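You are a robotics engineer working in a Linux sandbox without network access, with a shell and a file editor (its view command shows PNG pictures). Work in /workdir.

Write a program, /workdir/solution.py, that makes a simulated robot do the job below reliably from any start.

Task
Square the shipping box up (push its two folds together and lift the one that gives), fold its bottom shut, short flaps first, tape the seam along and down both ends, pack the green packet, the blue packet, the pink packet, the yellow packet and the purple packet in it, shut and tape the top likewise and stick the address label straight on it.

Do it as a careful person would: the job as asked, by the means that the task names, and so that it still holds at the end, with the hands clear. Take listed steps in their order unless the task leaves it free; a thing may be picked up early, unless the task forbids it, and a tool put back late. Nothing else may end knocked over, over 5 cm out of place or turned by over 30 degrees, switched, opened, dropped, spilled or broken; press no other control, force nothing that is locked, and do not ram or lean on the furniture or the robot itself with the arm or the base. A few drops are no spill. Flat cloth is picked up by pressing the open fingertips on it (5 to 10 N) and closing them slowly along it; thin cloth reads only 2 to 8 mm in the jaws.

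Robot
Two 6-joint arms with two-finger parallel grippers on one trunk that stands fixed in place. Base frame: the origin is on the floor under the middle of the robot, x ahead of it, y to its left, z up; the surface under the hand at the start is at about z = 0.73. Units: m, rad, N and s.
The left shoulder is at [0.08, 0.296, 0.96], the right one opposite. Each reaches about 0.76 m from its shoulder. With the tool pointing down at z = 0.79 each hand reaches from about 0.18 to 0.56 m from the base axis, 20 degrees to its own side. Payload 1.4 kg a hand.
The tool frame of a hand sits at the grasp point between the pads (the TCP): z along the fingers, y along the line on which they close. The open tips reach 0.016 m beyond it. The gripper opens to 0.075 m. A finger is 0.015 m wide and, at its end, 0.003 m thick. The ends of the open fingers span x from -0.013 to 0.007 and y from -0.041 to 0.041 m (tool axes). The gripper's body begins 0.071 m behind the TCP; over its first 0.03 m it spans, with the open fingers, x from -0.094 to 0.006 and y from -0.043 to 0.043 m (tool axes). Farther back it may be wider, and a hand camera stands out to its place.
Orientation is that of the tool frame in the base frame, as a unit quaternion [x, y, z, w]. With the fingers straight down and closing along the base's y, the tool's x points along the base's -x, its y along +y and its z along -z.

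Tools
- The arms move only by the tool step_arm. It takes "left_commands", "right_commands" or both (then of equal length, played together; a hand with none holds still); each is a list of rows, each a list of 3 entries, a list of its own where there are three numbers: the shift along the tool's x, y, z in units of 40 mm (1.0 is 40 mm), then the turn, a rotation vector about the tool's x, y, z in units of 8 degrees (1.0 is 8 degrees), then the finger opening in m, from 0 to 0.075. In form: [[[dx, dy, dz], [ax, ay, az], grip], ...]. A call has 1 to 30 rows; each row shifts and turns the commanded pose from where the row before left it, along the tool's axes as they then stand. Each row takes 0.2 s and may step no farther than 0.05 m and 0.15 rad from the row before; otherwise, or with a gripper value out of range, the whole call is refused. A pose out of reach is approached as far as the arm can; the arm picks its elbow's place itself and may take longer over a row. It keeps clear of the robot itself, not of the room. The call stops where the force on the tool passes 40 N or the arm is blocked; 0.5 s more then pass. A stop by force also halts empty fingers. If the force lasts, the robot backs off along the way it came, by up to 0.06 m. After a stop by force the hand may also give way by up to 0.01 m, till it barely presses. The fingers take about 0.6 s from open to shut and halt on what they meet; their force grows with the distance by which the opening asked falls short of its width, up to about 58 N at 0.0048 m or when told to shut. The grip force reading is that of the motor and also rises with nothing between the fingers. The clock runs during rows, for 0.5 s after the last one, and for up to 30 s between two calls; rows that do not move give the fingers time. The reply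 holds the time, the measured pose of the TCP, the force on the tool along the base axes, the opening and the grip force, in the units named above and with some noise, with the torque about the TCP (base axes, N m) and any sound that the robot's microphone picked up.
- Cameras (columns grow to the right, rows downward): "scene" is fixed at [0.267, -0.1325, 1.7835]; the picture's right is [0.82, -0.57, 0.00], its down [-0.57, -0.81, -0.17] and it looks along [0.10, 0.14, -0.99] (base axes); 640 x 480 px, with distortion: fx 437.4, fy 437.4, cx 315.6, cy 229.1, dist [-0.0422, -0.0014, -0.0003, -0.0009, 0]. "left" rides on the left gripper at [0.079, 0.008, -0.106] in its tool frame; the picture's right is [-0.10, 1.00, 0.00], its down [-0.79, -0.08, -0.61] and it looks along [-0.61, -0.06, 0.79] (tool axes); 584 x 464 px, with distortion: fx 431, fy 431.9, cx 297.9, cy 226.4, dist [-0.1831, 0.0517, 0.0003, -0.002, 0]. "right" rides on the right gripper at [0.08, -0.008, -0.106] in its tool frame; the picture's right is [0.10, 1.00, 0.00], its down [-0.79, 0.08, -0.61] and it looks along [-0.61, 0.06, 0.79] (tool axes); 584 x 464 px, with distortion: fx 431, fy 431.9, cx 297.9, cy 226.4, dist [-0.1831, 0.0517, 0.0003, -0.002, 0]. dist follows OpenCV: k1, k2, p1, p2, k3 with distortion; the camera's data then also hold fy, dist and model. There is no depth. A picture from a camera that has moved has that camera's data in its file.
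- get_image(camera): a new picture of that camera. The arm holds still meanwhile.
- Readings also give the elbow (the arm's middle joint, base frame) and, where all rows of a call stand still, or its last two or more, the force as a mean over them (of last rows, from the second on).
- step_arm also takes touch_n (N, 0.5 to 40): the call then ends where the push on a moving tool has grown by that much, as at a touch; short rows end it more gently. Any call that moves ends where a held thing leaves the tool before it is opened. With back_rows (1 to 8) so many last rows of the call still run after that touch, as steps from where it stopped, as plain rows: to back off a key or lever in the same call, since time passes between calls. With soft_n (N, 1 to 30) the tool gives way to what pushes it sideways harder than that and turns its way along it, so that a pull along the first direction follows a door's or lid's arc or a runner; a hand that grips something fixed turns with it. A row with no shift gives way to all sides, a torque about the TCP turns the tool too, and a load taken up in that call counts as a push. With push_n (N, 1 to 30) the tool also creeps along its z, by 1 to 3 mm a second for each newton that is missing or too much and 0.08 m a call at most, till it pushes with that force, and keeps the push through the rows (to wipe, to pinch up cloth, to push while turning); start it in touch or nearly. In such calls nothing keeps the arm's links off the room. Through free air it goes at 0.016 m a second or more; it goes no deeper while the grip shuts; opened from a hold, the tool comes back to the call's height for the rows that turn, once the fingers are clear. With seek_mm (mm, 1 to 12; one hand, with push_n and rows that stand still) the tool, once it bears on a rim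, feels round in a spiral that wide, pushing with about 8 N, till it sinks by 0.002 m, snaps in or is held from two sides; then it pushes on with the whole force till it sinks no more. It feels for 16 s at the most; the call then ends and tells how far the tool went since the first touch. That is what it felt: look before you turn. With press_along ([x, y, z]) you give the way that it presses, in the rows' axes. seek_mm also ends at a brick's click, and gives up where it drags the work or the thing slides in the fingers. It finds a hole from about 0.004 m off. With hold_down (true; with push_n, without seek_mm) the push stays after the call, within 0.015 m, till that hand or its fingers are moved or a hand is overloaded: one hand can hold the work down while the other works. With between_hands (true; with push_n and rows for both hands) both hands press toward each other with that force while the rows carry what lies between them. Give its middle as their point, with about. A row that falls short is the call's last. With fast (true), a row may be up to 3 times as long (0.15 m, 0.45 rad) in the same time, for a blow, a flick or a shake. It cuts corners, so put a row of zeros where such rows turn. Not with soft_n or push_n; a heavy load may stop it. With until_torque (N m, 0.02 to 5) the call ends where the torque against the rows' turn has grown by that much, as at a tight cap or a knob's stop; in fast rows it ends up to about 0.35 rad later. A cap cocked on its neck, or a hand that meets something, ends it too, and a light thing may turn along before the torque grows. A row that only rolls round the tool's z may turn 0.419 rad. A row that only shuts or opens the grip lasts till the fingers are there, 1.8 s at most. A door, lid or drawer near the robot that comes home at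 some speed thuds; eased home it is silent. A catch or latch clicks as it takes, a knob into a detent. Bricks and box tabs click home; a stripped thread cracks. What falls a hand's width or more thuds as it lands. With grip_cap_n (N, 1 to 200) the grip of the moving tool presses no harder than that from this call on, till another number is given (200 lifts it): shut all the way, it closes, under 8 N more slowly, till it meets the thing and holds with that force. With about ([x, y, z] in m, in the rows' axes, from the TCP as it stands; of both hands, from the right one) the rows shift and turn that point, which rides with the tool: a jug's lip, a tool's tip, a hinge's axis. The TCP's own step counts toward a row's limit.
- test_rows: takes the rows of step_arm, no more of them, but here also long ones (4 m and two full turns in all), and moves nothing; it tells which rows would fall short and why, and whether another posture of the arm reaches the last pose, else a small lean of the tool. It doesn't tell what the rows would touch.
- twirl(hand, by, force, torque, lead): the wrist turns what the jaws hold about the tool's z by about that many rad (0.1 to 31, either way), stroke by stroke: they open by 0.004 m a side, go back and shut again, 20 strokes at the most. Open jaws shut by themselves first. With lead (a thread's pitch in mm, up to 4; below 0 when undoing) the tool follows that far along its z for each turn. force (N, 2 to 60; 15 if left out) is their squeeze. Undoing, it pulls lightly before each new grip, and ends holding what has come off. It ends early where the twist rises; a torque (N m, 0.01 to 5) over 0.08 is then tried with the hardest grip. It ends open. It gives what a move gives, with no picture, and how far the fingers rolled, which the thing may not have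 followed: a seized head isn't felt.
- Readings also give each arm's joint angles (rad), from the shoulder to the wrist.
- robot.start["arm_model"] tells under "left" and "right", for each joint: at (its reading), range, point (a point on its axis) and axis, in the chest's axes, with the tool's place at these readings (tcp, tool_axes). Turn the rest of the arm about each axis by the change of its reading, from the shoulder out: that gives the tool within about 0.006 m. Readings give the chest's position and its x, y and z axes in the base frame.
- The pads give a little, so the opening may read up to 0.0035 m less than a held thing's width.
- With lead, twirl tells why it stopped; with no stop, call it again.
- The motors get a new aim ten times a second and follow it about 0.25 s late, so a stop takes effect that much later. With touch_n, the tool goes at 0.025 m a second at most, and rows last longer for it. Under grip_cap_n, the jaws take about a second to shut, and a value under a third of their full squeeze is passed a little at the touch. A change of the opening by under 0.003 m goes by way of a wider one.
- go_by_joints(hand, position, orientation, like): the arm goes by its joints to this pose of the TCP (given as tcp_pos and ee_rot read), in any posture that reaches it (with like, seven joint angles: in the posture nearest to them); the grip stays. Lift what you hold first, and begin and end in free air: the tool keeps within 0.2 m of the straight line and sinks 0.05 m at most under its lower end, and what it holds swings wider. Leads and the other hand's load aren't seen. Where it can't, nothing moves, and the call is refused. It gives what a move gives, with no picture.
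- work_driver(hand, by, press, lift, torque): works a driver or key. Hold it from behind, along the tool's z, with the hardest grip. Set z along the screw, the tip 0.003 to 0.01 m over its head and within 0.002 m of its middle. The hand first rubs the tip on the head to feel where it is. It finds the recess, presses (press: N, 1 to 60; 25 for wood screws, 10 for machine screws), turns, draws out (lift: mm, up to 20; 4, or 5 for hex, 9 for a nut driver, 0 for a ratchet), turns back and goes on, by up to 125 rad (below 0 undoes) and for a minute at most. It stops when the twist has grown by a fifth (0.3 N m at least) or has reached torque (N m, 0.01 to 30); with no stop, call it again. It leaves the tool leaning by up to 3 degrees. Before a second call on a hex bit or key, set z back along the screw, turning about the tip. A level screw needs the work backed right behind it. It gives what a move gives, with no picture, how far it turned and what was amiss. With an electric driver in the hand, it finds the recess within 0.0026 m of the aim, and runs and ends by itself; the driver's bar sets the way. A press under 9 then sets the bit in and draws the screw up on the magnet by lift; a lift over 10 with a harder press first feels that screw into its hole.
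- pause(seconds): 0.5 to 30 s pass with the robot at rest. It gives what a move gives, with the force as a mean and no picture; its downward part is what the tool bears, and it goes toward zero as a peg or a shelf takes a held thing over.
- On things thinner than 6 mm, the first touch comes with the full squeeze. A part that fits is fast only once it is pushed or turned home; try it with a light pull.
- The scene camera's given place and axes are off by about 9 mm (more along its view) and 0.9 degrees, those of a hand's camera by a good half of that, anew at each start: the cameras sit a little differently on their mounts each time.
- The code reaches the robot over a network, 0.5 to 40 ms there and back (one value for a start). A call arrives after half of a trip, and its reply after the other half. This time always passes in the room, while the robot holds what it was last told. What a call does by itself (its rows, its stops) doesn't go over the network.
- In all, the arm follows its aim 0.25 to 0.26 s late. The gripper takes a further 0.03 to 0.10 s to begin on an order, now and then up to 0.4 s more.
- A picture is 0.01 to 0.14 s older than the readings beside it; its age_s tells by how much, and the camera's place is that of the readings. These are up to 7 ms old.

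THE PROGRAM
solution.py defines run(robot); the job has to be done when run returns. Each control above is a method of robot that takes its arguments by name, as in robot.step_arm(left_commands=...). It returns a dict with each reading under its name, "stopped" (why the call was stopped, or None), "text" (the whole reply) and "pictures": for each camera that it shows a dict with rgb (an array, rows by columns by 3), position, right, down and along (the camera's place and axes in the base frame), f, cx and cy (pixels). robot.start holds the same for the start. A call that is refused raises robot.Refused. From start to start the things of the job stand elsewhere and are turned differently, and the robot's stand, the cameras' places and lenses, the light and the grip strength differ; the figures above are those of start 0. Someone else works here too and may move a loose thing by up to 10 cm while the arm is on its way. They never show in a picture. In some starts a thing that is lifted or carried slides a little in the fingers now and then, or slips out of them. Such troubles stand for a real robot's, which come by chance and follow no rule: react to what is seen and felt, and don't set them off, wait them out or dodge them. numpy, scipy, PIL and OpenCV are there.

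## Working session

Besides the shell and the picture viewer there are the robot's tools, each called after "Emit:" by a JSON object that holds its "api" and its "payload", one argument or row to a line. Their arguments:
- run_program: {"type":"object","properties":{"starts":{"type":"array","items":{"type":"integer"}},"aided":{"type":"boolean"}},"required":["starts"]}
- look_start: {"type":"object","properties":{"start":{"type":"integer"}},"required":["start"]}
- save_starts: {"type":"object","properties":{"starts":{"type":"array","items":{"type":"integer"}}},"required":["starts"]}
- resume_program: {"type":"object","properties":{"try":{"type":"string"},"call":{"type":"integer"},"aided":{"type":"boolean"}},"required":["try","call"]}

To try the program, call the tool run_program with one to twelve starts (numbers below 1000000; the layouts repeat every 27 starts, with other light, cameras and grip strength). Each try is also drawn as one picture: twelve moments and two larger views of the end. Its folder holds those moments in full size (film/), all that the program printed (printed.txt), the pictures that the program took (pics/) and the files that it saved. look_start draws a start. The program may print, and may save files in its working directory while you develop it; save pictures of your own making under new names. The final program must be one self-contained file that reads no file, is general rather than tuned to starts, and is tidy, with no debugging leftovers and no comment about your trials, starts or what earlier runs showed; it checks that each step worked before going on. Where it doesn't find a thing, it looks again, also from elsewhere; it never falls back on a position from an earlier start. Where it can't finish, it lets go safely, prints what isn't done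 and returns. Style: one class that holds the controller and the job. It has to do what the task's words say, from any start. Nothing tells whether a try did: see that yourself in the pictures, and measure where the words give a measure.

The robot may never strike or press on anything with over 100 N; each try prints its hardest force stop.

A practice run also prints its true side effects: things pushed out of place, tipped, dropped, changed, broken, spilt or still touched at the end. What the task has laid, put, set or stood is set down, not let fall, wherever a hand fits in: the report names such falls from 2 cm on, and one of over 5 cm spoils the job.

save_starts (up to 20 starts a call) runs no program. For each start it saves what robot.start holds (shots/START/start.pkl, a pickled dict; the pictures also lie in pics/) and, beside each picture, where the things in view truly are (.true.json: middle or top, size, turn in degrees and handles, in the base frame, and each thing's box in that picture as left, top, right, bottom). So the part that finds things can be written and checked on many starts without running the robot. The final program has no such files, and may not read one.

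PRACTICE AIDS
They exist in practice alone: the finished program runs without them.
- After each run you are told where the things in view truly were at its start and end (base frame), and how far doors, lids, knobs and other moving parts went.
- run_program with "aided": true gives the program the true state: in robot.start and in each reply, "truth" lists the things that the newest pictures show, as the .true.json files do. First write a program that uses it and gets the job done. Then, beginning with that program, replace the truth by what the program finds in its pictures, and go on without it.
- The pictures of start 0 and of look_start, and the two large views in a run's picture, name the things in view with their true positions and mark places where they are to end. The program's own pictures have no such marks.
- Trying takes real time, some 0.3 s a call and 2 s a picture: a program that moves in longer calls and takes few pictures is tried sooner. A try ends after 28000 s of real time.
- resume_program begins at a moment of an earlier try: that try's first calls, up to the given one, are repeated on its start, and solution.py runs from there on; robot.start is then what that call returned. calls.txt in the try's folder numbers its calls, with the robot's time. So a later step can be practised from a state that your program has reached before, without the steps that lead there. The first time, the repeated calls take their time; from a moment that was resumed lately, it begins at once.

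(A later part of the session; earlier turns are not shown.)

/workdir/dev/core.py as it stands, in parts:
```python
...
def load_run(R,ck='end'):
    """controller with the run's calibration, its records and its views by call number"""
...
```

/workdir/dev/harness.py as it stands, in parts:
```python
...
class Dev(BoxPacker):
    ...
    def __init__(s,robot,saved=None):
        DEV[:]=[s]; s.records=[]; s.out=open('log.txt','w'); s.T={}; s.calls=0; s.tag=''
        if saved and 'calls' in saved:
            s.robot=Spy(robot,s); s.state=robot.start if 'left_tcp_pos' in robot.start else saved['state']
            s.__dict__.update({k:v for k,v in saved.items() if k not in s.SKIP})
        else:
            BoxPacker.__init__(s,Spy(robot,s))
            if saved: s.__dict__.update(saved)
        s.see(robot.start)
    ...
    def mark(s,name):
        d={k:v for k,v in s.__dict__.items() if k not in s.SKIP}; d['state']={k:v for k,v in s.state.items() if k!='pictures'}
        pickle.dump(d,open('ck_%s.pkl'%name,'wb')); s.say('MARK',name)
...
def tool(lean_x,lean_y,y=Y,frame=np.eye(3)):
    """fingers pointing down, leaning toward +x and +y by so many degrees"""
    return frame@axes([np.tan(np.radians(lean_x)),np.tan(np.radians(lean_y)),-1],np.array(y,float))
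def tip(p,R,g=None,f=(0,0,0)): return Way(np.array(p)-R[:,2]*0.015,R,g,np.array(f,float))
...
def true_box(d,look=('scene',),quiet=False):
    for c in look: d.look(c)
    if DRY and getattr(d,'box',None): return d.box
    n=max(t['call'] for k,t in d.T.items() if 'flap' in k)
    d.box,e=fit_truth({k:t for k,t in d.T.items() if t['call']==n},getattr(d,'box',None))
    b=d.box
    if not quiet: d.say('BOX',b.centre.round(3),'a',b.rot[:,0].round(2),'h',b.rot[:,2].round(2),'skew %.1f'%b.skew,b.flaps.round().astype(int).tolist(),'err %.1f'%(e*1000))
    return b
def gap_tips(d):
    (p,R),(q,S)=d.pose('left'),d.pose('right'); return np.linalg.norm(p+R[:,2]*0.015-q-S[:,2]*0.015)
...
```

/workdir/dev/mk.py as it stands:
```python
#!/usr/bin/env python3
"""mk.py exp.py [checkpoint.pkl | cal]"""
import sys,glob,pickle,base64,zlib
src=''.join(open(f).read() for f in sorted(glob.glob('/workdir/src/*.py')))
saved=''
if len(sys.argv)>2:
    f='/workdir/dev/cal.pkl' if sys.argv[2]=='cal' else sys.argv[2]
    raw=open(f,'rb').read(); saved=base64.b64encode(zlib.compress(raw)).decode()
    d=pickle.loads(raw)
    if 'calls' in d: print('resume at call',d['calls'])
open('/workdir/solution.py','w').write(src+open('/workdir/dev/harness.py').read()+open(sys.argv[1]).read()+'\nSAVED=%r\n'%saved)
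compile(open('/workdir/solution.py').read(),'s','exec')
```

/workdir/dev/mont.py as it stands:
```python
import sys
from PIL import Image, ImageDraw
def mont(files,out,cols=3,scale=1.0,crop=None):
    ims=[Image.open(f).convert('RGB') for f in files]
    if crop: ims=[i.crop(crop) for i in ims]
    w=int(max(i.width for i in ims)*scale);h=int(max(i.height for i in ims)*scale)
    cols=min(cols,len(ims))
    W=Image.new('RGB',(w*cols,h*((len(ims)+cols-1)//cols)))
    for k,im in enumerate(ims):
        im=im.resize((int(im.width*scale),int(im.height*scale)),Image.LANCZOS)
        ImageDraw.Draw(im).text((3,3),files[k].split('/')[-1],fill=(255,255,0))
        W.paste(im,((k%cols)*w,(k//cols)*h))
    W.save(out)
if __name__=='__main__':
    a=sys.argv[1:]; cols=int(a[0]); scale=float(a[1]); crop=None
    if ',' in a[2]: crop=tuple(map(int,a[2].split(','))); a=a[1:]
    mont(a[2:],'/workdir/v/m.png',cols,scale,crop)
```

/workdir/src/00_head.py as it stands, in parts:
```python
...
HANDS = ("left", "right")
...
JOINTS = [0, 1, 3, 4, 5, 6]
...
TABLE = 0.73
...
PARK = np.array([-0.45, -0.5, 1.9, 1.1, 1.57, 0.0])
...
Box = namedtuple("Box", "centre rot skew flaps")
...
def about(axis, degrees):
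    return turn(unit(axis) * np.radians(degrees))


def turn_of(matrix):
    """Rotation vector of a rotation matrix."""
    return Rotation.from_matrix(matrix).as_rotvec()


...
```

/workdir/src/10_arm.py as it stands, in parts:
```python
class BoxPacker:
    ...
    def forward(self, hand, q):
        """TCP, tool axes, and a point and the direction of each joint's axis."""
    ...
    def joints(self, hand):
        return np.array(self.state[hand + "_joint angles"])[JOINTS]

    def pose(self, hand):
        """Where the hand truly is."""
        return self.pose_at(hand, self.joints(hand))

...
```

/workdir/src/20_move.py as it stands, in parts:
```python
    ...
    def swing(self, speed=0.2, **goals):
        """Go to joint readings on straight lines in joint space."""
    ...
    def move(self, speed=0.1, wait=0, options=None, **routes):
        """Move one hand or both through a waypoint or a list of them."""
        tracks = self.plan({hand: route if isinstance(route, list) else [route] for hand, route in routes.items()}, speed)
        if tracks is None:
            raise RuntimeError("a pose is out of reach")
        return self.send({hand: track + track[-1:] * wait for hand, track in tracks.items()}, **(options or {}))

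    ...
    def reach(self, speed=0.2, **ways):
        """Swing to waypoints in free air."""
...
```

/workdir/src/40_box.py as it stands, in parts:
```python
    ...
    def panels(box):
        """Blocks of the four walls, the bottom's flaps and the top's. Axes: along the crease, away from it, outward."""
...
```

```bash
cd /workdir; for r in runs/01[3-8]*; do echo $r; head -12 $r/printed.txt | cut -c1-150; done; python3 - <<'E'
s=open('dev/harness.py').read()
s=s.replace("d={k:v for k,v in s.__dict__.items() if k not in s.SKIP};","d={k:(('Box',)+tuple(v) if isinstance(v,Box) else v) for k,v in s.__dict__.items() if k not in s.SKIP};")
s=s.replace("s.__dict__.update({k:v for k,v in saved.items() if k not in s.SKIP})","s.__dict__.update({k:(Box(*v[1:]) if isinstance(v,tuple) and len(v) and isinstance(v[0],str) and v[0]=='Box' else v) for k,v in saved.items() if k not in s.SKIP})")
open('dev/harness.py','w').write(s)
E
```

```text
runs/013_start9
runs/014_start9
runs/015_start9
runs/016_start9
runs/017_start9
(15, -4) (30, 20) 0.0 0.014 t0 2.0 f 29 [2.0, 2.0, 2.0, 2.0, 2.0, 2.0, 6.9] then 6.9 2.0 2.0
(15, -20) (30, 20) 0.0 0.014 t0 2.0 f 17 [2.0, 2.0, 6.8] then 6.8 2.0 2.0
(15, -12) (30, 10) 0.0 0.014 t0 2.0 f 17 [2.0, 2.0, 6.1] then 6.1 2.0 2.0
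(15, -12) (30, 30) 0.0 0.014 t0 2.0 f 20 [2.0, 2.0, 2.1, 7.0] then 6.9 2.0 2.0
(15, -12) (20, 15) 0.0 0.014 t0 2.0 f 17 [2.0, 3.2, 6.1] then 6.1 2.0 2.0
(15, -12) (30, 20) 0.0 0.04 t0 2.0 f 20 [2.0, 2.0, 2.0, 15.9] then 15.9 2.0 2.0
(15, -12) (30, 20) 0.03 0.0 t0 6.1 f 20 [7.3, 7.5, 7.6, 8.0] then 8.0 2.0 2.0
(15, -20) (30, 28) 0.02 0.03 t0 7.0 f 14 [7.4, 8.6] then 8.9 2.0 2.0
(15, -4) (30, 10) 0.02 0.03 t0 8.5 f 11 [16.5] then 16.5 2.0 2.0
(15, -12) (30, 20) 0.0 0.0 t0 2.0 f 32 [2.0, 2.0, 2.0, 2.0, 2.0, 2.0, 2.0, 2.0] then 2.0 2.0 2.0
runs/018_start9
skip 0.09 (0.3, 0, -1)
skip 0.11 (0.3, 0.6, -1)
skip 0.11 (0.3, -0.6, -1)
skip 0.08 (0.3, 1, -0.5)
skip 0.08 (0.3, -1, -0.5)
skip -0.06 (0.3, 1, -0.6)
skip -0.06 (0.3, -1, -0.6)
skip 0.13 (0, 0, -1)
skip 0.13 (-0.4, 0, -1)
```

```bash
cd /workdir; cat > dev/e4.py <<'E'
def main(d):
    d.swing(left=PARK,right=PARK)
    first=True
    for zl in (2,3.5,5,6.5):
      for zr in (7,9.5,12,14):
        b=true_box(d); F=about(Z,np.degrees(np.arctan2(b.rot[1,2],b.rot[0,2]))); c=d.panels(b)[2][0].copy(); c[2]=TABLE
        P=lambda x,y,z:c+F@[x,y,z]
        RL=tool(15,-28,frame=F); RR=tool(30,25,frame=F); a,e=zl/1000,zr/1000; hl,hr=0.012,0.02
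        pl=lambda y,z,f=0:tip(P(-0.01,y,z),RL,0.0,F@[0,-f,0])
        pr=lambda y,z,f=0:tip(P(-0.01,y,z),RR,0.0,F@[0,f,0])
        if first: d.reach(left=pl(0.13,0.09),right=pr(-0.302,0.1))
        first=False
        d.move(left=pl(0.13,0.025),right=pr(-0.302,0.025))
        d.move(0.015,left=pl(0.13,a),right=pr(-0.302,e))
        d.move(0.02,left=[pl(0.122,a,1),pl(0.122,a,5)],right=[pr(-0.29,e,1),pr(-0.29,e,5)])
        zs=[round((d.pose(h)[0][2]+d.pose(h)[1][2,2]*0.015-TABLE)*1000,1) for h in HANDS]
        d.move(0.03,left=pl(0.122,a+hl,5),right=pr(-0.29,e+hr,5))
        res=[true_box(d,quiet=True).skew]; D=[gap_tips(d)]
        for f in range(8,33,3):
            d.move(0.1,left=pl(0.122,a+hl,f),right=pr(-0.29,e+hr,f)); res.append(true_box(d,quiet=True).skew); D.append(gap_tips(d))
            if res[-1]>3.5: break
        d.move(0.1,left=pl(0.122,a+hl,4),right=pr(-0.29,e+hr,4))
        d.move(0.03,left=[pl(0.123,a,2),pl(0.13,0.006),pl(0.13,0.04)],right=[pr(-0.292,e,2),pr(-0.302,e),pr(-0.302,0.07)])
        print(zl,zr,np.array(zs),'f',f,np.round(res[-3:],1),np.round(np.array(D)[[0,-2,-1]]*1000,1),'end %.1f'%true_box(d).skew)
E
python3 dev/mk.py dev/e4.py cal; python3 dev/dry.py 9 | tail -1
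```

```text
dry: 352 s, 434 calls
```

Emit:
{"api": "run_program", "payload": {
  "starts": [9],
  "aided": true
}}

```text
start 9: the program ran to its end; ended at 306 s after 408 calls; force stops 0; side effects: none; picture: runs/024_start9/film.png
truly, at the start (base frame, m): shipping box middle [0.415, 0.185, 0.732], turned -90.0 degrees; green packet middle [0.61, 0.27, 0.746], turned -87.0 degrees; shipping box inside top [0.37, 0.185, 0.818], turned -90.0 degrees; blue packet middle [0.61, 0.15, 0.745], turned -92.0 degrees; pink packet middle [0.654, 0.033, 0.742], turned -7.0 degrees; yellow packet middle [0.651, -0.132, 0.744], turned -78.0 degrees; purple packet middle [0.391, -0.2, 0.742], turned 75.0 degrees; address label middle [0.48, -0.2, 0.805], turned -90.0 degrees; shipping box back bottom flap middle [0.321, 0.015, 0.742], turned to 0.0 degrees (shut 90.0, open 0.0); shipping box back wall middle [0.415, 0.015, 0.742], turned to 178.0 degrees (shut 90.0, open 0.0); shipping box left bottom flap middle [0.325, 0.22, 0.739], turned to 0.0 degrees (shut 90.0, open 0.0); shipping box back top flap middle [0.509, 0.015, 0.742], turned to 0.0 degrees (shut 90.0, open 0.0); label feeder middle [0.506, -0.2, 0.767], turned -90.0 degrees; shipping box front bottom flap middle [0.321, 0.185, 0.732], turned to 0.0 degrees (shut 90.0, open 0.0); shipping box left wall middle [0.415, 0.22, 0.739], turned to 2.0 degrees (shut 90.0, open 0.0); shipping box left top flap middle [0.505, 0.22, 0.739], turned to 0.0 degrees (shut 90.0, open 0.0)
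truly, at the end (base frame, m): shipping box middle [0.334, 0.054, 0.732], turned -68.0 degrees; green packet middle [0.61, 0.27, 0.746], turned -87.0 degrees; shipping box inside top [0.293, 0.037, 0.818], turned -68.0 degrees; blue packet middle [0.61, 0.15, 0.745], turned -92.0 degrees; pink packet middle [0.654, 0.033, 0.742], turned -7.0 degrees; yellow packet middle [0.651, -0.132, 0.744], turned -78.0 degrees; purple packet middle [0.407, -0.27, 0.742], turned 102.0 degrees; address label middle [0.502, -0.267, 0.805], turned -63.0 degrees; shipping box left wall middle [0.321, 0.086, 0.739], turned to 2.0 degrees (shut 90.0, open 0.0); shipping box right wall middle [0.41, -0.137, 0.735], turned to 2.0 degrees (shut 90.0, open 0.0); shipping box right bottom flap middle [0.326, -0.17, 0.735], turned to 0.9 degrees (shut 90.0, open 0.0); shipping box back wall middle [0.397, -0.104, 0.742], turned to 178.0 degrees (shut 90.0, open 0.0); shipping box back bottom flap middle [0.309, -0.139, 0.742], turned to -0.9 degrees (shut 90.0, open 0.0); shipping box left top flap middle [0.405, 0.119, 0.739], turned to 0.1 degrees (shut 90.0, open 0.0); shipping box left bottom flap middle [0.238, 0.053, 0.739], turned to -0.1 degrees (shut 90.0, open 0.0); shipping box front top flap middle [0.422, 0.088, 0.732], turned to 0.2 degrees (shut 90.0, open 0.0)
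truly, parts that move: shipping box back bottom flap turns from 90 (shut) to 0 (open) degrees: 0 at the start, -0.9 to 0.1 on the way, -0.9 at the end; shipping box back wall turns from 90 (shut) to 0 (open) degrees: 178 at the start, 169.3 to 178 on the way, 178 at the end; shipping box left bottom flap turns from 90 (shut) to 0 (open) degrees: 0 at the start, -0.1 to 0.1 on the way, -0.1 at the end; shipping box back top flap turns from 90 (shut) to 0 (open) degrees: 0 at the start, 0 to 0.1 on the way, 0.1 at the end; shipping box front bottom flap turns from 90 (shut) to 0 (open) degrees: 0 at the start, 0 to 0.5 on the way, 0.4 at the end; shipping box left wall turns from 90 (shut) to 0 (open) degrees: 2 at the start, 2 to 10.7 on the way, 2 at the end; shipping box left top flap turns from 90 (shut) to 0 (open) degrees: 0 at the start, 0 to 0.1 on the way, 0.1 at the end; shipping box front top flap turns from 90 (shut) to 0 (open) degrees: 0.1 at the start, 0.1 to 0.2 on the way, 0.2 at the end
2 7 [4.9 9.2] f 17 [ 2.   2.  10.7] [406.9 401.  398.8] end 2.0
2 9.5 [ 5.  10.9] f 32 [2. 2. 2.] [372.4 184.4 165.2] end 2.0
2 12 [ 4.5 15.4] f 32 [2. 2. 2.] [374.5 194.5 174.5] end 2.0
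2 14 [ 6.5 22.9] f 32 [2. 2. 2.] [375.4 199.1 179.4] end 2.0
3.5 7 [ 4.2 22.5] f 23 [2.  3.3 5.8] [383.6 309.  282.1] end 2.0
3.5 9.5 [ 4.3 21.8] f 23 [2.1 2.7 4.3] [384.3 314.3 296.7] end 2.0
3.5 12 [ 4.5 24.8] f 32 [2. 2. 2.] [374.2 215.9 200.3] end 2.0
3.5 14 [28.8 19.5] f 32 [2. 2. 2.] [416.3 222.5 206.5] end 2.0
5 7 [ 8.2 18.6] f 32 [2. 2. 2.] [389.8 230.4 214.8] end 2.0
5 9.5 [ 5.  16.2] f 26 [2.2 3.4 6.1] [397.6 336.  316.4] end 2.0
5 12 [ 4.6 11.8] f 32 [2. 2. 2.] [413.6 203.7 192.1] end 2.0
5 14 [70.3 31.1] f 32 [2. 2. 2.] [329.9 200.1 187.3] end 2.0
6.5 7 [59.4 27.9] f 32 [2. 2. 2.] [328.4 316.  313. ] end 2.0
6.5 9.5 [58.4 30.5] f 32 [2. 2. 2.] [338.3 199.9 187.4] end 2.0
6.5 12 [59.8 31. ] f 32 [2. 2. 2.] [329.8 201.4 188.6] end 2.0
6.5 14 [58.1 33.9] f 32 [2. 2. 2.] [333.2 319.4 188.2] end 2.0
```

```bash
cd /workdir; R=$(ls -d runs/* | tail -1); cut -c1-200 $R/log.txt | sed -n 3,26p;  python3 dev/mont.py 2 1.0 $R/v00{02,08,31}_scene.png
```

```text
#3 6.8 |l [0.396 0.321 0.827] e[-5.7 -0.7 -5.6] 1.2d F[0.3 0.  1. ] g0.0/41 |r [ 0.395 -0.124  0.841] e[-2.7 -1.3 -2. ] 0.7d F[ 0.8  0.9 -1.8] g0.0/40  
#4 8.1 |l [0.399 0.321 0.767] e[-2.5 -0.4 -0.9] 0.5d F[ 0.4 -0.3 -0.2] g0.0/40 |r [ 0.396 -0.123  0.766] e[-1.8 -0.5 -1.2] 0.5d F[ 0.8  0.8 -1.9] g0.0/41  
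#5 10.2 |l [0.4   0.321 0.747] e[-2.  -0.6  2.1] 0.5d F[ 0.9 -0.6 -1.3] g0.0/40 |r [ 0.394 -0.123  0.747] e[-3.6  0.  -2.1] 0.7d F[ 0.5  0.3 -1.3] g0.0/41  
#6 12.4 |l [0.402 0.313 0.748] e[ 0.1 -0.9  2.9] 0.2d F[ 0.3 -5.2 -0.6] g0.0/40 |r [ 0.4   -0.107  0.751] e[2.6 4.  2.1] 0.8d F[ 0.1  4.5 -0.5] g0.0/41  
#7 13.7 |l [0.397 0.311 0.755] e[-4.2 -2.8 -2. ] 1.1d F[-0.  -4.2  1.6] g0.0/40 |r [ 0.397 -0.108  0.768] e[-0.2  2.5 -0.9] 0.5d F[-0.7  3.6  2. ] g0.0/40  
#9 14.7 |l [0.396 0.31  0.756] e[-5.5 -4.1 -1.3] 1.6d F[ 0.3 -7.   1.5] g0.0/40 |r [ 0.398 -0.107  0.77 ] e[0.3 3.9 1.2] 0.6d F[-0.3  6.7  1.5] g0.0/40  
#11 15.7 |l [0.396 0.309 0.756] e[-5.2 -4.6 -0.7] 1.5d F[  0.3 -10.    1.2] g0.0/40 |r [ 0.398 -0.106  0.771] e[0.8 4.8 2.1] 0.6d F[-0.7  9.4  2. ] g0.0/40  
#13 16.7 |l [0.396 0.308 0.756] e[-5.6 -5.5 -0.6] 1.6d F[  0.3 -12.7   1.6] g0.0/40 |r [ 0.398 -0.105  0.771] e[0.4 5.5 2.2] 0.8d F[-0.7 12.2  2.2] g0.0/40  
#15 17.9 |l [0.396 0.307 0.757] e[-5.9 -6.6 -0.3] 1.8d F[  0.3 -15.5   1.5] g0.0/40 |r [ 0.399 -0.104  0.773] e[1.6 6.6 3.5] 1.0d F[-0.6 15.2  1.9] g0.0/41  
#17 19.9 |l [0.398 0.312 0.756] e[-3.6 -2.1 -0.7] 1.1d F[ 0.2 -3.5  1.2] g0.0/40 |r [ 0.398 -0.108  0.771] e[0.8 2.8 1.8] 0.2d F[-0.1  3.4  1.3] g0.0/40  
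#18 23.8 |l [0.402 0.319 0.782] e[ 0.3 -2.6 -0.5] 0.7d F[-0.6  1.1  1.3] g0.0/40 |r [ 0.399 -0.122  0.813] e[1.1 0.5 1.4] 0.6d F[ 0.2 -0.  -0.5] g0.0/40  
#19 BOX [0.416 0.102 0.737] a [ 0.  1. -0.] h [ 1. -0.  0.] skew 2.0 [[0, 0, 0, 0], [0, 0, 0, 0]] err 0.6
#20 BOX [0.416 0.102 0.737] a [ 0.  1. -0.] h [ 1. -0.  0.] skew 2.0 [[0, 0, 0, 0], [0, 0, 0, 0]] err 0.6
#21 25.1 |l [0.405 0.321 0.769] e[ 1.5 -2.3  1.1] 0.7d F[-0.3  0.7 -0. ] g0.0/40 |r [ 0.397 -0.122  0.764] e[-2.  -1.7 -2.9] 0.5d F[ 0.4  0.5 -0.9] g0.0/41  
#22 27.2 |l [0.401 0.321 0.747] e[-2.3 -2.3  1.8] 0.8d F[ 0.3  0.  -1.4] g0.0/40 |r [ 0.396 -0.121  0.75 ] e[-2.8 -0.7 -1.7] 0.3d F[ 0.2  0.2 -0.4] g0.0/41  
#23 29.4 |l [0.402 0.315 0.748] e[-1.1 -0.6  3. ] 0.6d F[ 0.4 -5.7 -2.4] g0.0/41 |r [ 0.399 -0.104  0.753] e[0.7 4.8 1.4] 0.7d F[-0.4  3.8  1. ] g0.0/40  
#24 30.7 |l [0.394 0.296 0.759] e[ -9.4 -19.3   2.4] 4.4d F[ 0.2 -0.   2.2] g0.0/40 |r [ 0.402 -0.089  0.783] e[ 3.4 19.5 11.8] 4.5d F[-0.3  0.8  0.7] g0.0/40  
#26 31.7 |l [0.391 0.284 0.765] e[-12.5 -31.9   8. ] 7.9d F[ 0.2 -0.3  0.4] g0.0/40 |r [ 0.402 -0.075  0.79 ] e[ 3.  34.2 18.8] 7.8d F[-0.1  0.5  1. ] g0.0/40  
#28 32.7 |l [0.387 0.273 0.769] e[-16.1 -43.   12.5] 10.7d F[ 0.3 -0.5  0.5] g0.0/40 |r [ 0.402 -0.062  0.798] e[ 3.2 47.1 26.3] 10.9d F[0.2 0.9 1. ] g0.0/40  
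#30 33.7 |l [0.384 0.262 0.774] e[-19.  -53.8  17.1] 13.7d F[-0.2 -0.9 -0.2] g0.0/40 |r [ 0.401 -0.048  0.807] e[ 2.3 60.7 35.6] 14.5d F[-0.1  0.5  1.1] g0.0/41  
#32 34.6 |l [0.378 0.252 0.78 ] e[-25.4 -63.9  22.8] 16.9d F[ 0.3 -1.8 -1.2] g0.0/41 |r [ 0.398 -0.036  0.814] e[-0.8 73.1 42.5] 17.5d F[-0.2  0.1  1.7] g0.0/40  
#34 35.6 |l [0.373 0.24  0.785] e[-29.9 -75.7  28.1] 19.9d F[ 0.1 -1.1 -0.3] g0.0/40 |r [ 0.397 -0.023  0.823] e[-1.9 85.4 51.2] 21.2d F[-0.7 -0.2  1.2] g0.0/41  
#36 36.7 |l [0.369 0.23  0.791] e[-33.8 -85.7  33.7] 22.9d F[ 0.  -1.3 -0.4] g0.0/40 |r [ 0.393 -0.011  0.832] e[-5.8 97.3 60.1] 24.5d F[-0.6 -0.2  1.4] g0.0/41  
#38 37.7 |l [0.365 0.22  0.796] e[-37.8 -95.9  39.4] 25.8d F[-0.5 -0.8 -0. ] g0.0/41 |r [0.389 0.    0.84 ] e[ -9.7 108.8  68.9] 27.6d F[-0.5 -0.4  1.9] g0.0/40  
```

```bash
cd /workdir; cat > dev/e4.py <<'E'
def main(d):
    d.swing(left=PARK,right=PARK)
    first=True
    for ll,zl,rl,zr,hl in (((5,-20),0,(25,8),4,0),((5,-28),0,(25,8),4,0),((15,-22),0,(25,8),4,0),((5,-20),0,(25,16),4,0),((5,-20),0,(25,25),5,0),((5,-20),0,(15,22),7,0),((5,-5),0,(25,8),4,0),((5,-20),0,(25,8),4,0.01),((5,-28),0,(25,8),4,0.01),((5,-35),0,(25,8),4,0.01),((5,-20),0,(25,0),4,0.01),((5,-20),0,(25,8),4,0)):
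        b=true_box(d); F=about(Z,np.degrees(np.arctan2(b.rot[1,2],b.rot[0,2]))); c=d.panels(b)[2][0].copy(); c[2]=TABLE
        P=lambda x,y,z:c+F@[x,y,z]
        RL=tool(*ll,frame=F); RR=tool(*rl,frame=F); a,e=zl/1000,zr/1000; hr=0.018
        pl=lambda y,z,f=0,dn=0:tip(P(-0.01,y,z),RL,0.0,F@[0,-f,-dn])
        pr=lambda y,z,f=0:tip(P(-0.01,y,z),RR,0.0,F@[0,f,0])
        if first: d.reach(left=pl(0.13,0.09),right=pr(-0.302,0.1))
        first=False
        d.move(left=pl(0.128,0.025),right=pr(-0.302,0.025))
        d.move(0.015,left=pl(0.128,a,0,2),right=pr(-0.302,e+0.002))
        z0=d.pose('left')[0][2]+d.pose('left')[1][2,2]*0.015-TABLE; a=z0
        d.move(0.02,left=[pl(0.126,a,0,2),pl(0.126,a,6,1)],right=[pr(-0.286,e,1),pr(-0.286,e,6)])
        zs=[round((d.pose(h)[0][2]+d.pose(h)[1][2,2]*0.015-TABLE)*1000,1) for h in HANDS]
        d.move(0.03,left=pl(0.126,a+hl,8),right=pr(-0.286,e+hr,8))
        res=[true_box(d,quiet=True).skew]; D=[gap_tips(d)]
        for f in range(11,33,3):
            if D[-1]<0.39: break
            d.move(0.1,left=pl(0.126,a+hl,f),right=pr(-0.286,e+hr,f)); res.append(true_box(d,quiet=True).skew); D.append(gap_tips(d))
            if res[-1]>2.8: break
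        d.move(0.1,left=pl(0.126,a+hl,4),right=pr(-0.286,e+hr,4))
        d.move(0.03,left=[pl(0.126,a+0.001,2),pl(0.132,0.006),pl(0.13,0.04)],right=[pr(-0.288,e+0.002,2),pr(-0.302,e+0.002),pr(-0.302,0.07)])
        print(ll,rl,hl,np.array([z0*1000]+zs).round(1),'f',f,np.round(res[-3:],1),np.round(np.array(D)[[0,-1]]*1000,1),'end %.1f'%true_box(d).skew)
E
python3 dev/mk.py dev/e4.py cal; python3 dev/dry.py 9 | tail -1
```

```text
dry: 269 s, 302 calls
```

Emit:
{"api": "run_program", "payload": {
  "starts": [9],
  "aided": true
}}

```text
start 9: the program ran to its end; ended at 210 s after 170 calls; force stops 1, the hardest at 40 N; side effects: none; picture: runs/025_start9/film.png
truly, at the start (base frame, m): shipping box middle [0.415, 0.185, 0.732], turned -90.0 degrees; green packet middle [0.61, 0.27, 0.746], turned -87.0 degrees; shipping box inside top [0.37, 0.185, 0.818], turned -90.0 degrees; blue packet middle [0.61, 0.15, 0.745], turned -92.0 degrees; pink packet middle [0.654, 0.033, 0.742], turned -7.0 degrees; yellow packet middle [0.651, -0.132, 0.744], turned -78.0 degrees; purple packet middle [0.391, -0.2, 0.742], turned 75.0 degrees; address label middle [0.48, -0.2, 0.805], turned -90.0 degrees; shipping box back bottom flap middle [0.321, 0.015, 0.742], turned to 0.0 degrees (shut 90.0, open 0.0); shipping box back wall middle [0.415, 0.015, 0.742], turned to 178.0 degrees (shut 90.0, open 0.0); shipping box left bottom flap middle [0.325, 0.22, 0.739], turned to 0.0 degrees (shut 90.0, open 0.0); shipping box back top flap middle [0.509, 0.015, 0.742], turned to 0.0 degrees (shut 90.0, open 0.0); label feeder middle [0.506, -0.2, 0.767], turned -90.0 degrees; shipping box front bottom flap middle [0.321, 0.185, 0.732], turned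 to 0.0 degrees (shut 90.0, open 0.0); shipping box left wall middle [0.415, 0.22, 0.739], turned to 2.0 degrees (shut 90.0, open 0.0); shipping box left top flap middle [0.505, 0.22, 0.739], turned to 0.0 degrees (shut 90.0, open 0.0)
truly, at the end (base frame, m): shipping box middle [0.41, 0.195, 0.732], turned -87.0 degrees; green packet middle [0.61, 0.27, 0.746], turned -87.0 degrees; shipping box inside top [0.366, 0.193, 0.818], turned -87.0 degrees; blue packet middle [0.61, 0.15, 0.745], turned -92.0 degrees; pink packet middle [0.654, 0.033, 0.742], turned -7.0 degrees; yellow packet middle [0.651, -0.132, 0.744], turned -78.0 degrees; purple packet middle [0.391, -0.2, 0.742], turned 75.0 degrees; address label middle [0.48, -0.2, 0.805], turned -90.0 degrees; shipping box left wall middle [0.409, 0.23, 0.739], turned to 2.0 degrees (shut 90.0, open 0.0); shipping box left bottom flap middle [0.319, 0.226, 0.738], turned to 0.2 degrees (shut 90.0, open 0.0); shipping box left top flap middle [0.499, 0.234, 0.739], turned to 0.0 degrees (shut 90.0, open 0.0); label feeder middle [0.506, -0.2, 0.767], turned -90.0 degrees; shipping box front bottom flap middle [0.317, 0.191, 0.732], turned to 0.1 degrees (shut 90.0, open 0.0); shipping box front top flap middle [0.504, 0.2, 0.732], turned to 0.2 degrees (shut 90.0, open 0.0); shipping box right wall middle [0.42, -0.01, 0.735], turned to 2.0 degrees (shut 90.0, open 0.0); shipping box right bottom flap middle [0.33, -0.013, 0.735], turned to -0.0 degrees (shut 90.0, open 0.0)
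truly, parts that move: shipping box back bottom flap turns from 90 (shut) to 0 (open) degrees: 0 at the start, 0 to 0.4 on the way, 0.4 at the end; shipping box back wall turns from 90 (shut) to 0 (open) degrees: 178 at the start, 171 to 178 on the way, 178 at the end; shipping box left bottom flap turns from 90 (shut) to 0 (open) degrees: 0 at the start, 0 to 0.2 on the way, 0.2 at the end; shipping box back top flap turns from 90 (shut) to 0 (open) degrees: 0 at the start, 0 to 0.2 on the way, 0.2 at the end; shipping box front bottom flap turns from 90 (shut) to 0 (open) degrees: 0 at the start, 0 to 0.1 on the way, 0.1 at the end; shipping box left wall turns from 90 (shut) to 0 (open) degrees: 2 at the start, 2 to 9 on the way, 2 at the end; shipping box left top flap turns from 90 (shut) to 0 (open) degrees: 0 at the start, 0 to 0.1 on the way, 0 at the end; shipping box front top flap turns from 90 (shut) to 0 (open) degrees: 0 at the start, 0 to 0.3 on the way, 0.2 at the end
(5, -20) (25, 8) 0 [2.2 3.6 5.8] f 29 [2. 2. 2.] [404.  170.6] end 2.0
(5, -28) (25, 8) 0 [2.4 3.6 6.5] f 29 [2. 2. 2.] [404.1 181.6] end 2.0
(15, -22) (25, 8) 0 [3.5 4.4 7. ] f 17 [2. 2. 9.] [404.8 397.9] end 2.0
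(5, -20) (25, 16) 0 [2.3 4.1 5.6] f 32 [2. 2. 2.] [403.6 143.5] end 2.0
(5, -20) (25, 25) 0 [ 8.6  9.6 20.9] f 11 [2.] [349.4 349.4] end 2.0
(5, -20) (15, 22) 0 [ 1.8  5.9 22.1] f 11 [2.] [362.5 362.5] end 2.0
(5, -5) (25, 8) 0 [ 1.7  2.8 12.4] f 11 [2.] [365.9 365.9] end 2.0
(5, -20) (25, 8) 0.01 [ 2.6  4.7 12.5] f 11 [2.] [364.9 364.9] end 2.0
(5, -28) (25, 8) 0.01 [ 2.4  4.9 11.1] f 11 [2.] [362.6 362.6] end 2.0
(5, -35) (25, 8) 0.01 [ 2.8  5.8 11.3] f 11 [2.] [362.5 362.5] end 2.0
(5, -20) (25, 0) 0.01 [2.2 3.2 3.6] f 32 [2. 2. 2.] [406.1 143.4] end 2.0
(5, -20) (25, 8) 0 [ 9.3 18.9 18.3] f 11 [2.] [318.6 318.6] end 2.0
```

```bash
cd /workdir; R=$(ls -d runs/* | tail -1); cut -c1-215 $R/log.txt | sed -e 's/ g0.0\/4[01]//g' | sed -n '4,18p;45,85p'
```

```text
#4 8.1 |l [0.402 0.317 0.767] e[-1.7 -1.  -1.6] 0.2d F[-0.1 -0.1  0. ] |r [ 0.397 -0.119  0.768] e[-1.1 -0.5 -0.9] 0.2d F[ 0.4  0.2 -1. ]  
#5 10.5 |l [0.401 0.317 0.746] e[-2.8 -1.3  2.2] 0.7d F[ 0.6 -0.5 -3.8] |r [ 0.395 -0.121  0.747] e[-3.2 -1.6 -2.5] 0.4d F[-0.  -0.1 -0.1]  
#6 13.2 |l [0.401 0.314 0.748] e[-3.  -1.6  1.4] 0.8d F[ 0.3 -6.1 -1.9] |r [ 0.4   -0.098  0.749] e[1.5 5.1 1.8] 0.7d F[ 0.3  5.5 -0.6]  
#7 14.5 |l [0.4   0.313 0.748] e[-3.4 -2.7  1.5] 0.9d F[ 0.4 -7.8 -0.3] |r [ 0.4   -0.097  0.765] e[ 1.6  5.5 -0.2] 0.8d F[-1.1  6.6  3. ]  
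#9 15.5 |l [0.399 0.313 0.747] e[-4.4 -3.5  1.2] 1.0d F[  0.2 -10.7  -0.3] |r [ 0.4   -0.096  0.767] e[1.8 6.9 1.6] 1.0d F[-0.5  9.8  1.8]  
#11 16.5 |l [0.4   0.312 0.748] e[-3.9 -4.4  1.9] 1.0d F[  0.2 -13.5  -0.2] |r [ 0.4   -0.096  0.768] e[1.9 7.3 2.4] 1.2d F[-0.4 12.8  1.3]  
#13 17.5 |l [0.4   0.311 0.748] e[-3.8 -5.4  2. ] 1.1d F[  0.1 -16.3   0.1] |r [ 0.4   -0.095  0.768] e[1.9 8.2 2.9] 1.3d F[-0.4 15.7  1.2]  
#15 18.5 |l [0.4   0.31  0.748] e[-3.7 -5.9  2.2] 1.2d F[  0.  -19.2  -0.1] |r [ 0.4   -0.094  0.768] e[1.8 9.3 3. ] 1.5d F[-0.5 18.5  1.4]  
#17 20.0 |l [0.401 0.316 0.748] e[-2.6 -0.4  1.3] 1.4d F[  0.2 -23.3   1.8] |r [ 0.396 -0.1    0.766] e[-2.6  3.4  0.9] 1.4d F[ 0.1 23.4 -0.1] stopped in row 2 (right hand): the arm was blocked (hand
#19 23.3 |l [0.381 0.212 0.786] e[ -22.4 -104.1   39.8] 27.2d F[-1.5 -0.4 -3. ] |r [0.407 0.032 0.838] e[  8.7 135.4  72.2] 34.1d F[ 1.   2.3 -4.8]  
#21 26.1 |l [0.398 0.281 0.753] e[ -5.7 -35.4   7.1] 9.5d F[-0.6  4.2 -2.8] |r [ 0.411 -0.07   0.783] e[12.2 33.3 17.1] 9.4d F[ 0.8 -1.6 -4.3]  
#22 30.0 |l [0.404 0.311 0.786] e[ 0.7 -9.5  1.5] 3.6d F[-0.7  2.1 -2.4] |r [ 0.402 -0.111  0.817] e[3.7 7.5 3.6] 3.3d F[-0.3 -2.5 -0.3]  
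#23 BOX [0.416 0.09  0.737] a [-0.  1. -0.] h [1. 0. 0.] skew 2.0 [[0, 0, 0, 0], [0, 0, 0, 0]] err 0.5
#24 BOX [0.416 0.09  0.737] a [-0.  1. -0.] h [1. 0. 0.] skew 2.0 [[0, 0, 0, 0], [0, 0, 0, 0]] err 0.5
#25 31.3 |l [0.406 0.304 0.77 ] e[ 1.6 -5.9  1.3] 2.2d F[-0.7  1.4 -1.5] |r [ 0.403 -0.122  0.768] e[ 2.4  7.6 -0.5] 2.8d F[-0.6 -2.5  0.9]  
#63 76.1 |l [0.404 0.301 0.748] e[-5.6 -5.   1.6] 2.2d F[-0.2 -5.3 -3.3] |r [ 0.41  -0.113  0.749] e[7.5 1.8 1.4] 2.3d F[ 0.   5.7 -2.7]  
#64 77.5 |l [0.402 0.301 0.747] e[-6.7 -5.9  1.1] 2.3d F[-0.  -7.  -1.8] |r [ 0.411 -0.112  0.766] e[8.8 2.5 1. ] 2.6d F[-1.3  6.5  0.1]  
#66 78.5 |l [0.403 0.3   0.748] e[-6.2 -6.4  1.8] 2.3d F[ -0.1 -10.   -1.9] |r [ 0.411 -0.111  0.766] e[8.6 3.2 1.1] 2.6d F[-1.2  9.4  0.3]  
#68 79.5 |l [0.403 0.299 0.748] e[-6.2 -7.4  2. ] 2.4d F[ -0.1 -12.8  -1.6] |r [ 0.412 -0.111  0.769] e[9.4 3.7 3.4] 2.9d F[-0.8 12.7 -0.8]  
#70 80.4 |l [0.403 0.299 0.748] e[-6.1 -7.9  2.1] 2.5d F[ -0.2 -15.7  -1.8] |r [ 0.412 -0.109  0.769] e[9.7 5.2 4.3] 3.1d F[-0.7 15.6 -0.8]  
#72 81.4 |l [0.402 0.297 0.748] e[-6.8 -9.1  2. ] 2.7d F[ -0.2 -18.5  -1.4] |r [ 0.413 -0.108  0.771] e[10.5  6.   6. ] 3.4d F[-0.4 18.7 -1.5]  
#74 82.4 |l [0.402 0.296 0.748] e[ -6.8 -10.1   2.1] 2.8d F[ -0.3 -21.3  -1.1] |r [ 0.413 -0.107  0.772] e[10.7  7.3  7. ] 3.6d F[-0.4 21.5 -1.4]  
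#76 83.4 |l [0.402 0.296 0.749] e[ -6.8 -10.7   2.3] 2.9d F[ -0.4 -24.1  -1. ] g0.0/39 |r [ 0.413 -0.107  0.773] e[11.1  7.8  7.6] 3.8d F[-0.4 24.5 -1.4]  
#78 84.9 |l [0.403 0.303 0.747] e[-5.9 -3.4  0.5] 1.2d F[  0.  -28.5   1.7] |r [ 0.408 -0.113  0.768] e[5.6 1.2 3.2] 1.5d F[-1.3 28.6  2.1] stopped in row 2 (right hand): the arm was blocked (hand on
#80 88.7 |l [0.381 0.183 0.801] e[ -27.9 -123.5   54.3] 33.5d F[-1.7 -1.4 -4.2] |r [0.392 0.026 0.85 ] e[-10.1 140.2  84.7] 38.2d F[ 1.5  5.1 -6.6]  
#82 92.2 |l [0.405 0.274 0.754] e[ -4.6 -32.8   7.4] 9.3d F[-0.5  3.3 -4. ] |r [ 0.407 -0.087  0.776] e[ 4.8 27.3 11. ] 8.3d F[ 1.8 -0.4 -7. ]  
#83 96.1 |l [0.409 0.301 0.786] e[ 0.3 -9.8  2.2] 4.3d F[-0.9  1.8 -4.2] |r [ 0.407 -0.125  0.817] e[5.1 5.7 3.7] 4.1d F[ 1.2 -1.1 -6. ]  
#84 BOX [0.419 0.079 0.737] a [0.01 1.   0.  ] h [ 1.   -0.01  0.  ] skew 2.0 [[0, 0, 0, 0], [0, 0, 0, 0]] err 0.9
#85 BOX [0.419 0.079 0.737] a [0.01 1.   0.  ] h [ 1.   -0.01  0.  ] skew 2.0 [[0, 0, 0, 0], [0, 0, 0, 0]] err 0.9
#86 97.5 |l [0.407 0.288 0.77 ] e[-2.4 -9.2  1.4] 4.1d F[-0.8  1.3 -5.3] |r [ 0.405 -0.135  0.769] e[3.5 8.7 1.8] 3.6d F[ 0.2 -1.7 -3.9]  
#87 99.8 |l [0.407 0.287 0.752] e[ -3.1 -10.4   8.2] 4.0d F[-0.2  0.8 -8.8] |r [ 0.412 -0.128  0.76 ] e[10.5 15.  10.7] 6.1d F[ 0.7 -1.4 -8. ]  
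#88 101.6 |l [0.406 0.287 0.753] e[-3.7 -8.1  0.6] 3.9d F[-0.8 -4.8 -5.1] |r [ 0.411 -0.118  0.763] e[ 9.   9.2 15.2] 5.2d F[  3.8   9.  -13.2] g0.0/0 stopped in row 7 (right hand): the force on the tool pas
#89 103.7 |l [0.408 0.266 0.76 ] e[ -1.8 -30.    7.4] 6.2d F[-0.4 -0.4  1.6] |r [ 0.406 -0.097  0.778] e[ 4.  30.2 12.8] 6.9d F[-1.   0.1  2.2] g0.0/0  
#91 104.7 |l [0.41  0.275 0.758] e[  0.2 -20.9   5.7] 3.9d F[0.1 1.3 1.9] |r [ 0.407 -0.109  0.774] e[ 4.9 18.6  8.3] 4.0d F[-0.8 -0.8  2.1] g0.0/0  
#92 108.6 |l [0.41  0.299 0.784] e[ 0.7 -0.9 -0.1] 0.3d F[0.1 0.4 1. ] |r [ 0.401 -0.145  0.811] e[-0.6 -1.  -1.2] 0.4d F[ 0.  -0.1  0.3] g0.0/0  
#93 BOX [0.419 0.076 0.737] a [0.01 1.   0.  ] h [ 1.   -0.01  0.  ] skew 2.0 [[0, 0, 0, 0], [0, 0, 0, 0]] err 0.9
#94 BOX [0.419 0.076 0.737] a [0.01 1.   0.  ] h [ 1.   -0.01  0.  ] skew 2.0 [[0, 0, 0, 0], [0, 0, 0, 0]] err 0.9
#95 110.0 |l [0.407 0.294 0.768] e[-2.3 -0.4 -1. ] 0.6d F[ 0.3 -0.2 -0.3] |r [ 0.407 -0.138  0.777] e[2.9 8.5 8.2] 2.2d F[ 0.6 -1.  -2.3] g0.0/0  
#96 112.3 |l [0.405 0.294 0.746] e[-4.4 -0.1  1.8] 1.0d F[ 0.7 -0.6 -3.4] |r [ 0.409 -0.136  0.77 ] e[ 5.4 10.7 17.7] 4.0d F[ 1.9  0.9 -8.2] g0.0/0  
#97 115.0 |l [0.404 0.274 0.75 ] e[ -6.1 -17.8   3.8] 3.5d F[ 0.1 -1.8  0.1] |r [ 0.409 -0.113  0.765] e[ 5.1 17.2 14.7] 4.1d F[ 1.3  4.3 -4.4] g0.0/0  
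#98 116.4 |l [0.403 0.274 0.75 ] e[ -7.  -18.3   4.2] 3.7d F[ 0.2 -3.8  0.8] |r [ 0.41  -0.1    0.779] e[ 6.  30.2 10.9] 6.6d F[-0.8  0.3  1.6] g0.0/0  
#100 117.3 |l [0.403 0.275 0.75 ] e[ -6.2 -17.4   3.7] 3.4d F[0.2 0.2 1.2] |r [ 0.409 -0.111  0.775] e[ 4.9 19.4  6.5] 3.7d F[-0.5 -1.1  2.2] g0.0/0  
#101 121.3 |l [0.411 0.295 0.785] e[ 1.5 -0.7  0.7] 0.3d F[0.  0.3 0.8] |r [ 0.404 -0.147  0.812] e[ 0.  -0.3 -1.9] 0.4d F[-0.1 -0.4  1.1] g0.0/0  
#102 BOX [0.419 0.065 0.737] a [-0.  1.  0.] h [1. 0. 0.] skew 2.0 [[0, 0, 0, 0], [0, 0, 0, 0]] err 0.6
#103 BOX [0.419 0.065 0.737] a [-0.  1.  0.] h [1. 0. 0.] skew 2.0 [[0, 0, 0, 0], [0, 0, 0, 0]] err 0.6
#104 122.7 |l [0.407 0.28  0.77 ] e[-0.3  0.6 -0.4] 0.3d F[ 0.1 -0.2 -0.2] |r [ 0.408 -0.147  0.773] e[4.1 6.9 4.8] 1.7d F[ 0.7 -0.6 -2.7] g0.0/0  
#105 125.1 |l [0.403 0.279 0.747] e[-5.  -0.1  1.7] 0.9d F[ 0.5 -0.3 -4.3] |r [ 0.412 -0.141  0.757] e[ 8.6 12.5  7. ] 3.2d F[-0.4 -1.7 -1.3] g0.0/0  
#106 127.8 |l [0.402 0.27  0.748] e[-5.1 -7.4  1.1] 1.4d F[ 0.3 -4.5 -1.1] |r [ 0.411 -0.115  0.756] e[ 7.4 22.6  8.1] 4.3d F[-0.1  2.3  0.3] g0.1/0  
#107 129.2 |l [0.402 0.269 0.748] e[-5.9 -8.5  1.2] 1.6d F[ 0.4 -6.3 -0.1] |r [ 0.415 -0.101  0.779] e[11.1 37.2 13.4] 8.1d F[-1.1  0.5  2.3] g0.0/0  
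#109 130.2 |l [0.401 0.27  0.748] e[-6.3 -7.1  1.2] 1.5d F[ 0.5 -2.6 -0.3] |r [ 0.411 -0.114  0.775] e[ 7.9 24.1  9.3] 4.7d F[-0.2 -0.3  1.3] g0.0/0  
#110 134.1 |l [0.408 0.279 0.785] e[ 0.6 -2.   0.3] 0.2d F[0.1 0.2 1.3] |r [ 0.403 -0.155  0.811] e[-0.6 -0.6 -2.3] 0.5d F[-0.6 -0.5  2.4] g0.0/0  
#111 BOX [0.418 0.064 0.737] a [-0.03  1.    0.  ] h [1.   0.03 0.  ] skew 2.0 [[0, 0, 0, 0], [0, 0, 0, 0]] err 0.5
#112 BOX [0.418 0.064 0.737] a [-0.03  1.    0.  ] h [1.   0.03 0.  ] skew 2.0 [[0, 0, 0, 0], [0, 0, 0, 0]] err 0.5
#113 135.3 |l [0.4   0.281 0.769] e[-0.7 -1.1 -0.5] 0.3d F[0.2 0.2 0.9] |r [ 0.413 -0.147  0.775] e[5.1 8.5 6.4] 2.7d F[ 0.9 -1.1 -3.5] g0.0/0  
#114 137.7 |l [0.397 0.281 0.747] e[-3.6 -0.4  2.6] 0.4d F[ 0.4 -0.5 -3.5] |r [ 0.417 -0.143  0.758] e[ 8.7 12.4  8. ] 3.6d F[ 0.2 -1.7 -2.6] g0.0/0  
#115 140.6 |l [0.396 0.271 0.749] e[-5.2 -8.8  2. ] 1.7d F[ 0.4 -4.1  0.3] |r [ 0.412 -0.113  0.756] e[ 4.3 26.3  8.2] 5.1d F[0.3 1.4 0.2] g0.0/0  
```

```bash
cd /workdir; R=$(ls -d runs/* | tail -1); grep -o "stopped in.*" $R/log.txt | cut -c1-400; python3 - <<'E'
exec(open('/workdir/dev/core.py').read())
b,rec,V=load_run('runs/025_start9')
for r in rec:
    if r['n'] in (15,17,76,78):
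        for h in HANDS:
            q=np.array(r['reply'][h+'_joint angles'])[JOINTS]; a=r['aim'][h]
            p,R=b.forward(h,q)[:2]; P,S=b.forward(h,a)[:2]
            print(r['n'],h,(a-q).round(3),np.linalg.norm(P-p).round(3),np.linalg.norm(turn_of(R.T@S)).round(3),r['reply'][h+'_ft_force'])
E
cat > dev/e10.py <<'E'
def main(d):
    d.swing(left=PARK,right=PARK)
    r=d.robot.test_rows(left_commands=[[[0,0,0.1],[0,0,0],0.05]]); print({k:v for k,v in r.items() if k!='pictures'})
    rng=np.random.default_rng(0)
    for i in range(4):
        q=PARK+rng.normal(0,0.05,6); d.swing(left=q); e0=d.joints('left')-q
        p,R=d.forward('left',d.aim['left'])[:2]
        t=d.state['clock']; r=d.robot.go_by_joints(hand='left',position=p.tolist(),orientation=Rotation.from_matrix(R).as_quat().tolist(),like=d.state['left_joint angles'])
        print(e0,d.joints('left')-q,r['clock']-t,r['stopped'])
        d.swing(left=PARK); print('   ',d.joints('left')-PARK)
    print(r['text'][-600:])
E
python3 dev/mk.py dev/e10.py cal
```

```text
stopped in row 2 (right hand): the arm was blocked (hand on something outside); the commanded pose is now the measured one stopped in row 2 (right hand): the arm was blocked (hand on something outside); the commanded pose is now the measured one
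stopped in row 2 (right hand): the arm was blocked (hand on something outside); the commanded pose is now the measured one stopped in row 2 (right hand): the arm was blocked (hand on something outside); the commanded pose is now the measured one
stopped in row 2 (right hand): the arm was blocked (hand on something outside); the commanded pose is now the measured one stopped in row 2 (right hand): the arm was blocked (hand on something outside); the commanded pose is now the measured one
stopped in row 7 (right hand): the force on the tool passed its limit at 40 N (the readings are from after the stop); the commanded pose is now the measured one stopped in row 7 (right hand): the force on the tool passed its limit at 40 N (the readings are from after the stop); the commanded pose is now the measured one
stopped in row 2 (right hand): the arm was blocked (hand on something outside); the commanded pose is now the measured one stopped in row 2 (right hand): the arm was blocked (hand on something outside); the commanded pose is now the measured one
15 left [ 0.083  0.005  0.024  0.084 -0.304  0.081] 0.086 0.337 [2.8, 19.0, -0.6]
15 right [ 0.077 -0.036 -0.056 -0.212 -0.27   0.082] 0.122 0.434 [0.0, -17.5, -2.1]
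17 left [ 0.093  0.011  0.027  0.104 -0.388  0.103] 0.104 0.428 [-0.4, 0.7, 0.4]
17 right [ 0.083 -0.039 -0.063 -0.275 -0.344  0.109] 0.147 0.541 [0.0, -1.7, -0.5]
76 left [ 0.11   0.005  0.02   0.097 -0.36   0.094] 0.103 0.395 [-0.3, 24.8, -2.3]
76 right [ 0.124 -0.034 -0.065 -0.195 -0.339  0.092] 0.14 0.497 [-0.2, -24.2, -1.7]
78 left [ 0.119  0.009  0.024  0.112 -0.458  0.116] 0.123 0.496 [0.4, 1.2, -0.6]
78 right [ 0.125 -0.037 -0.071 -0.258 -0.429  0.125] 0.164 0.608 [-1.7, 0.0, -0.7]
```

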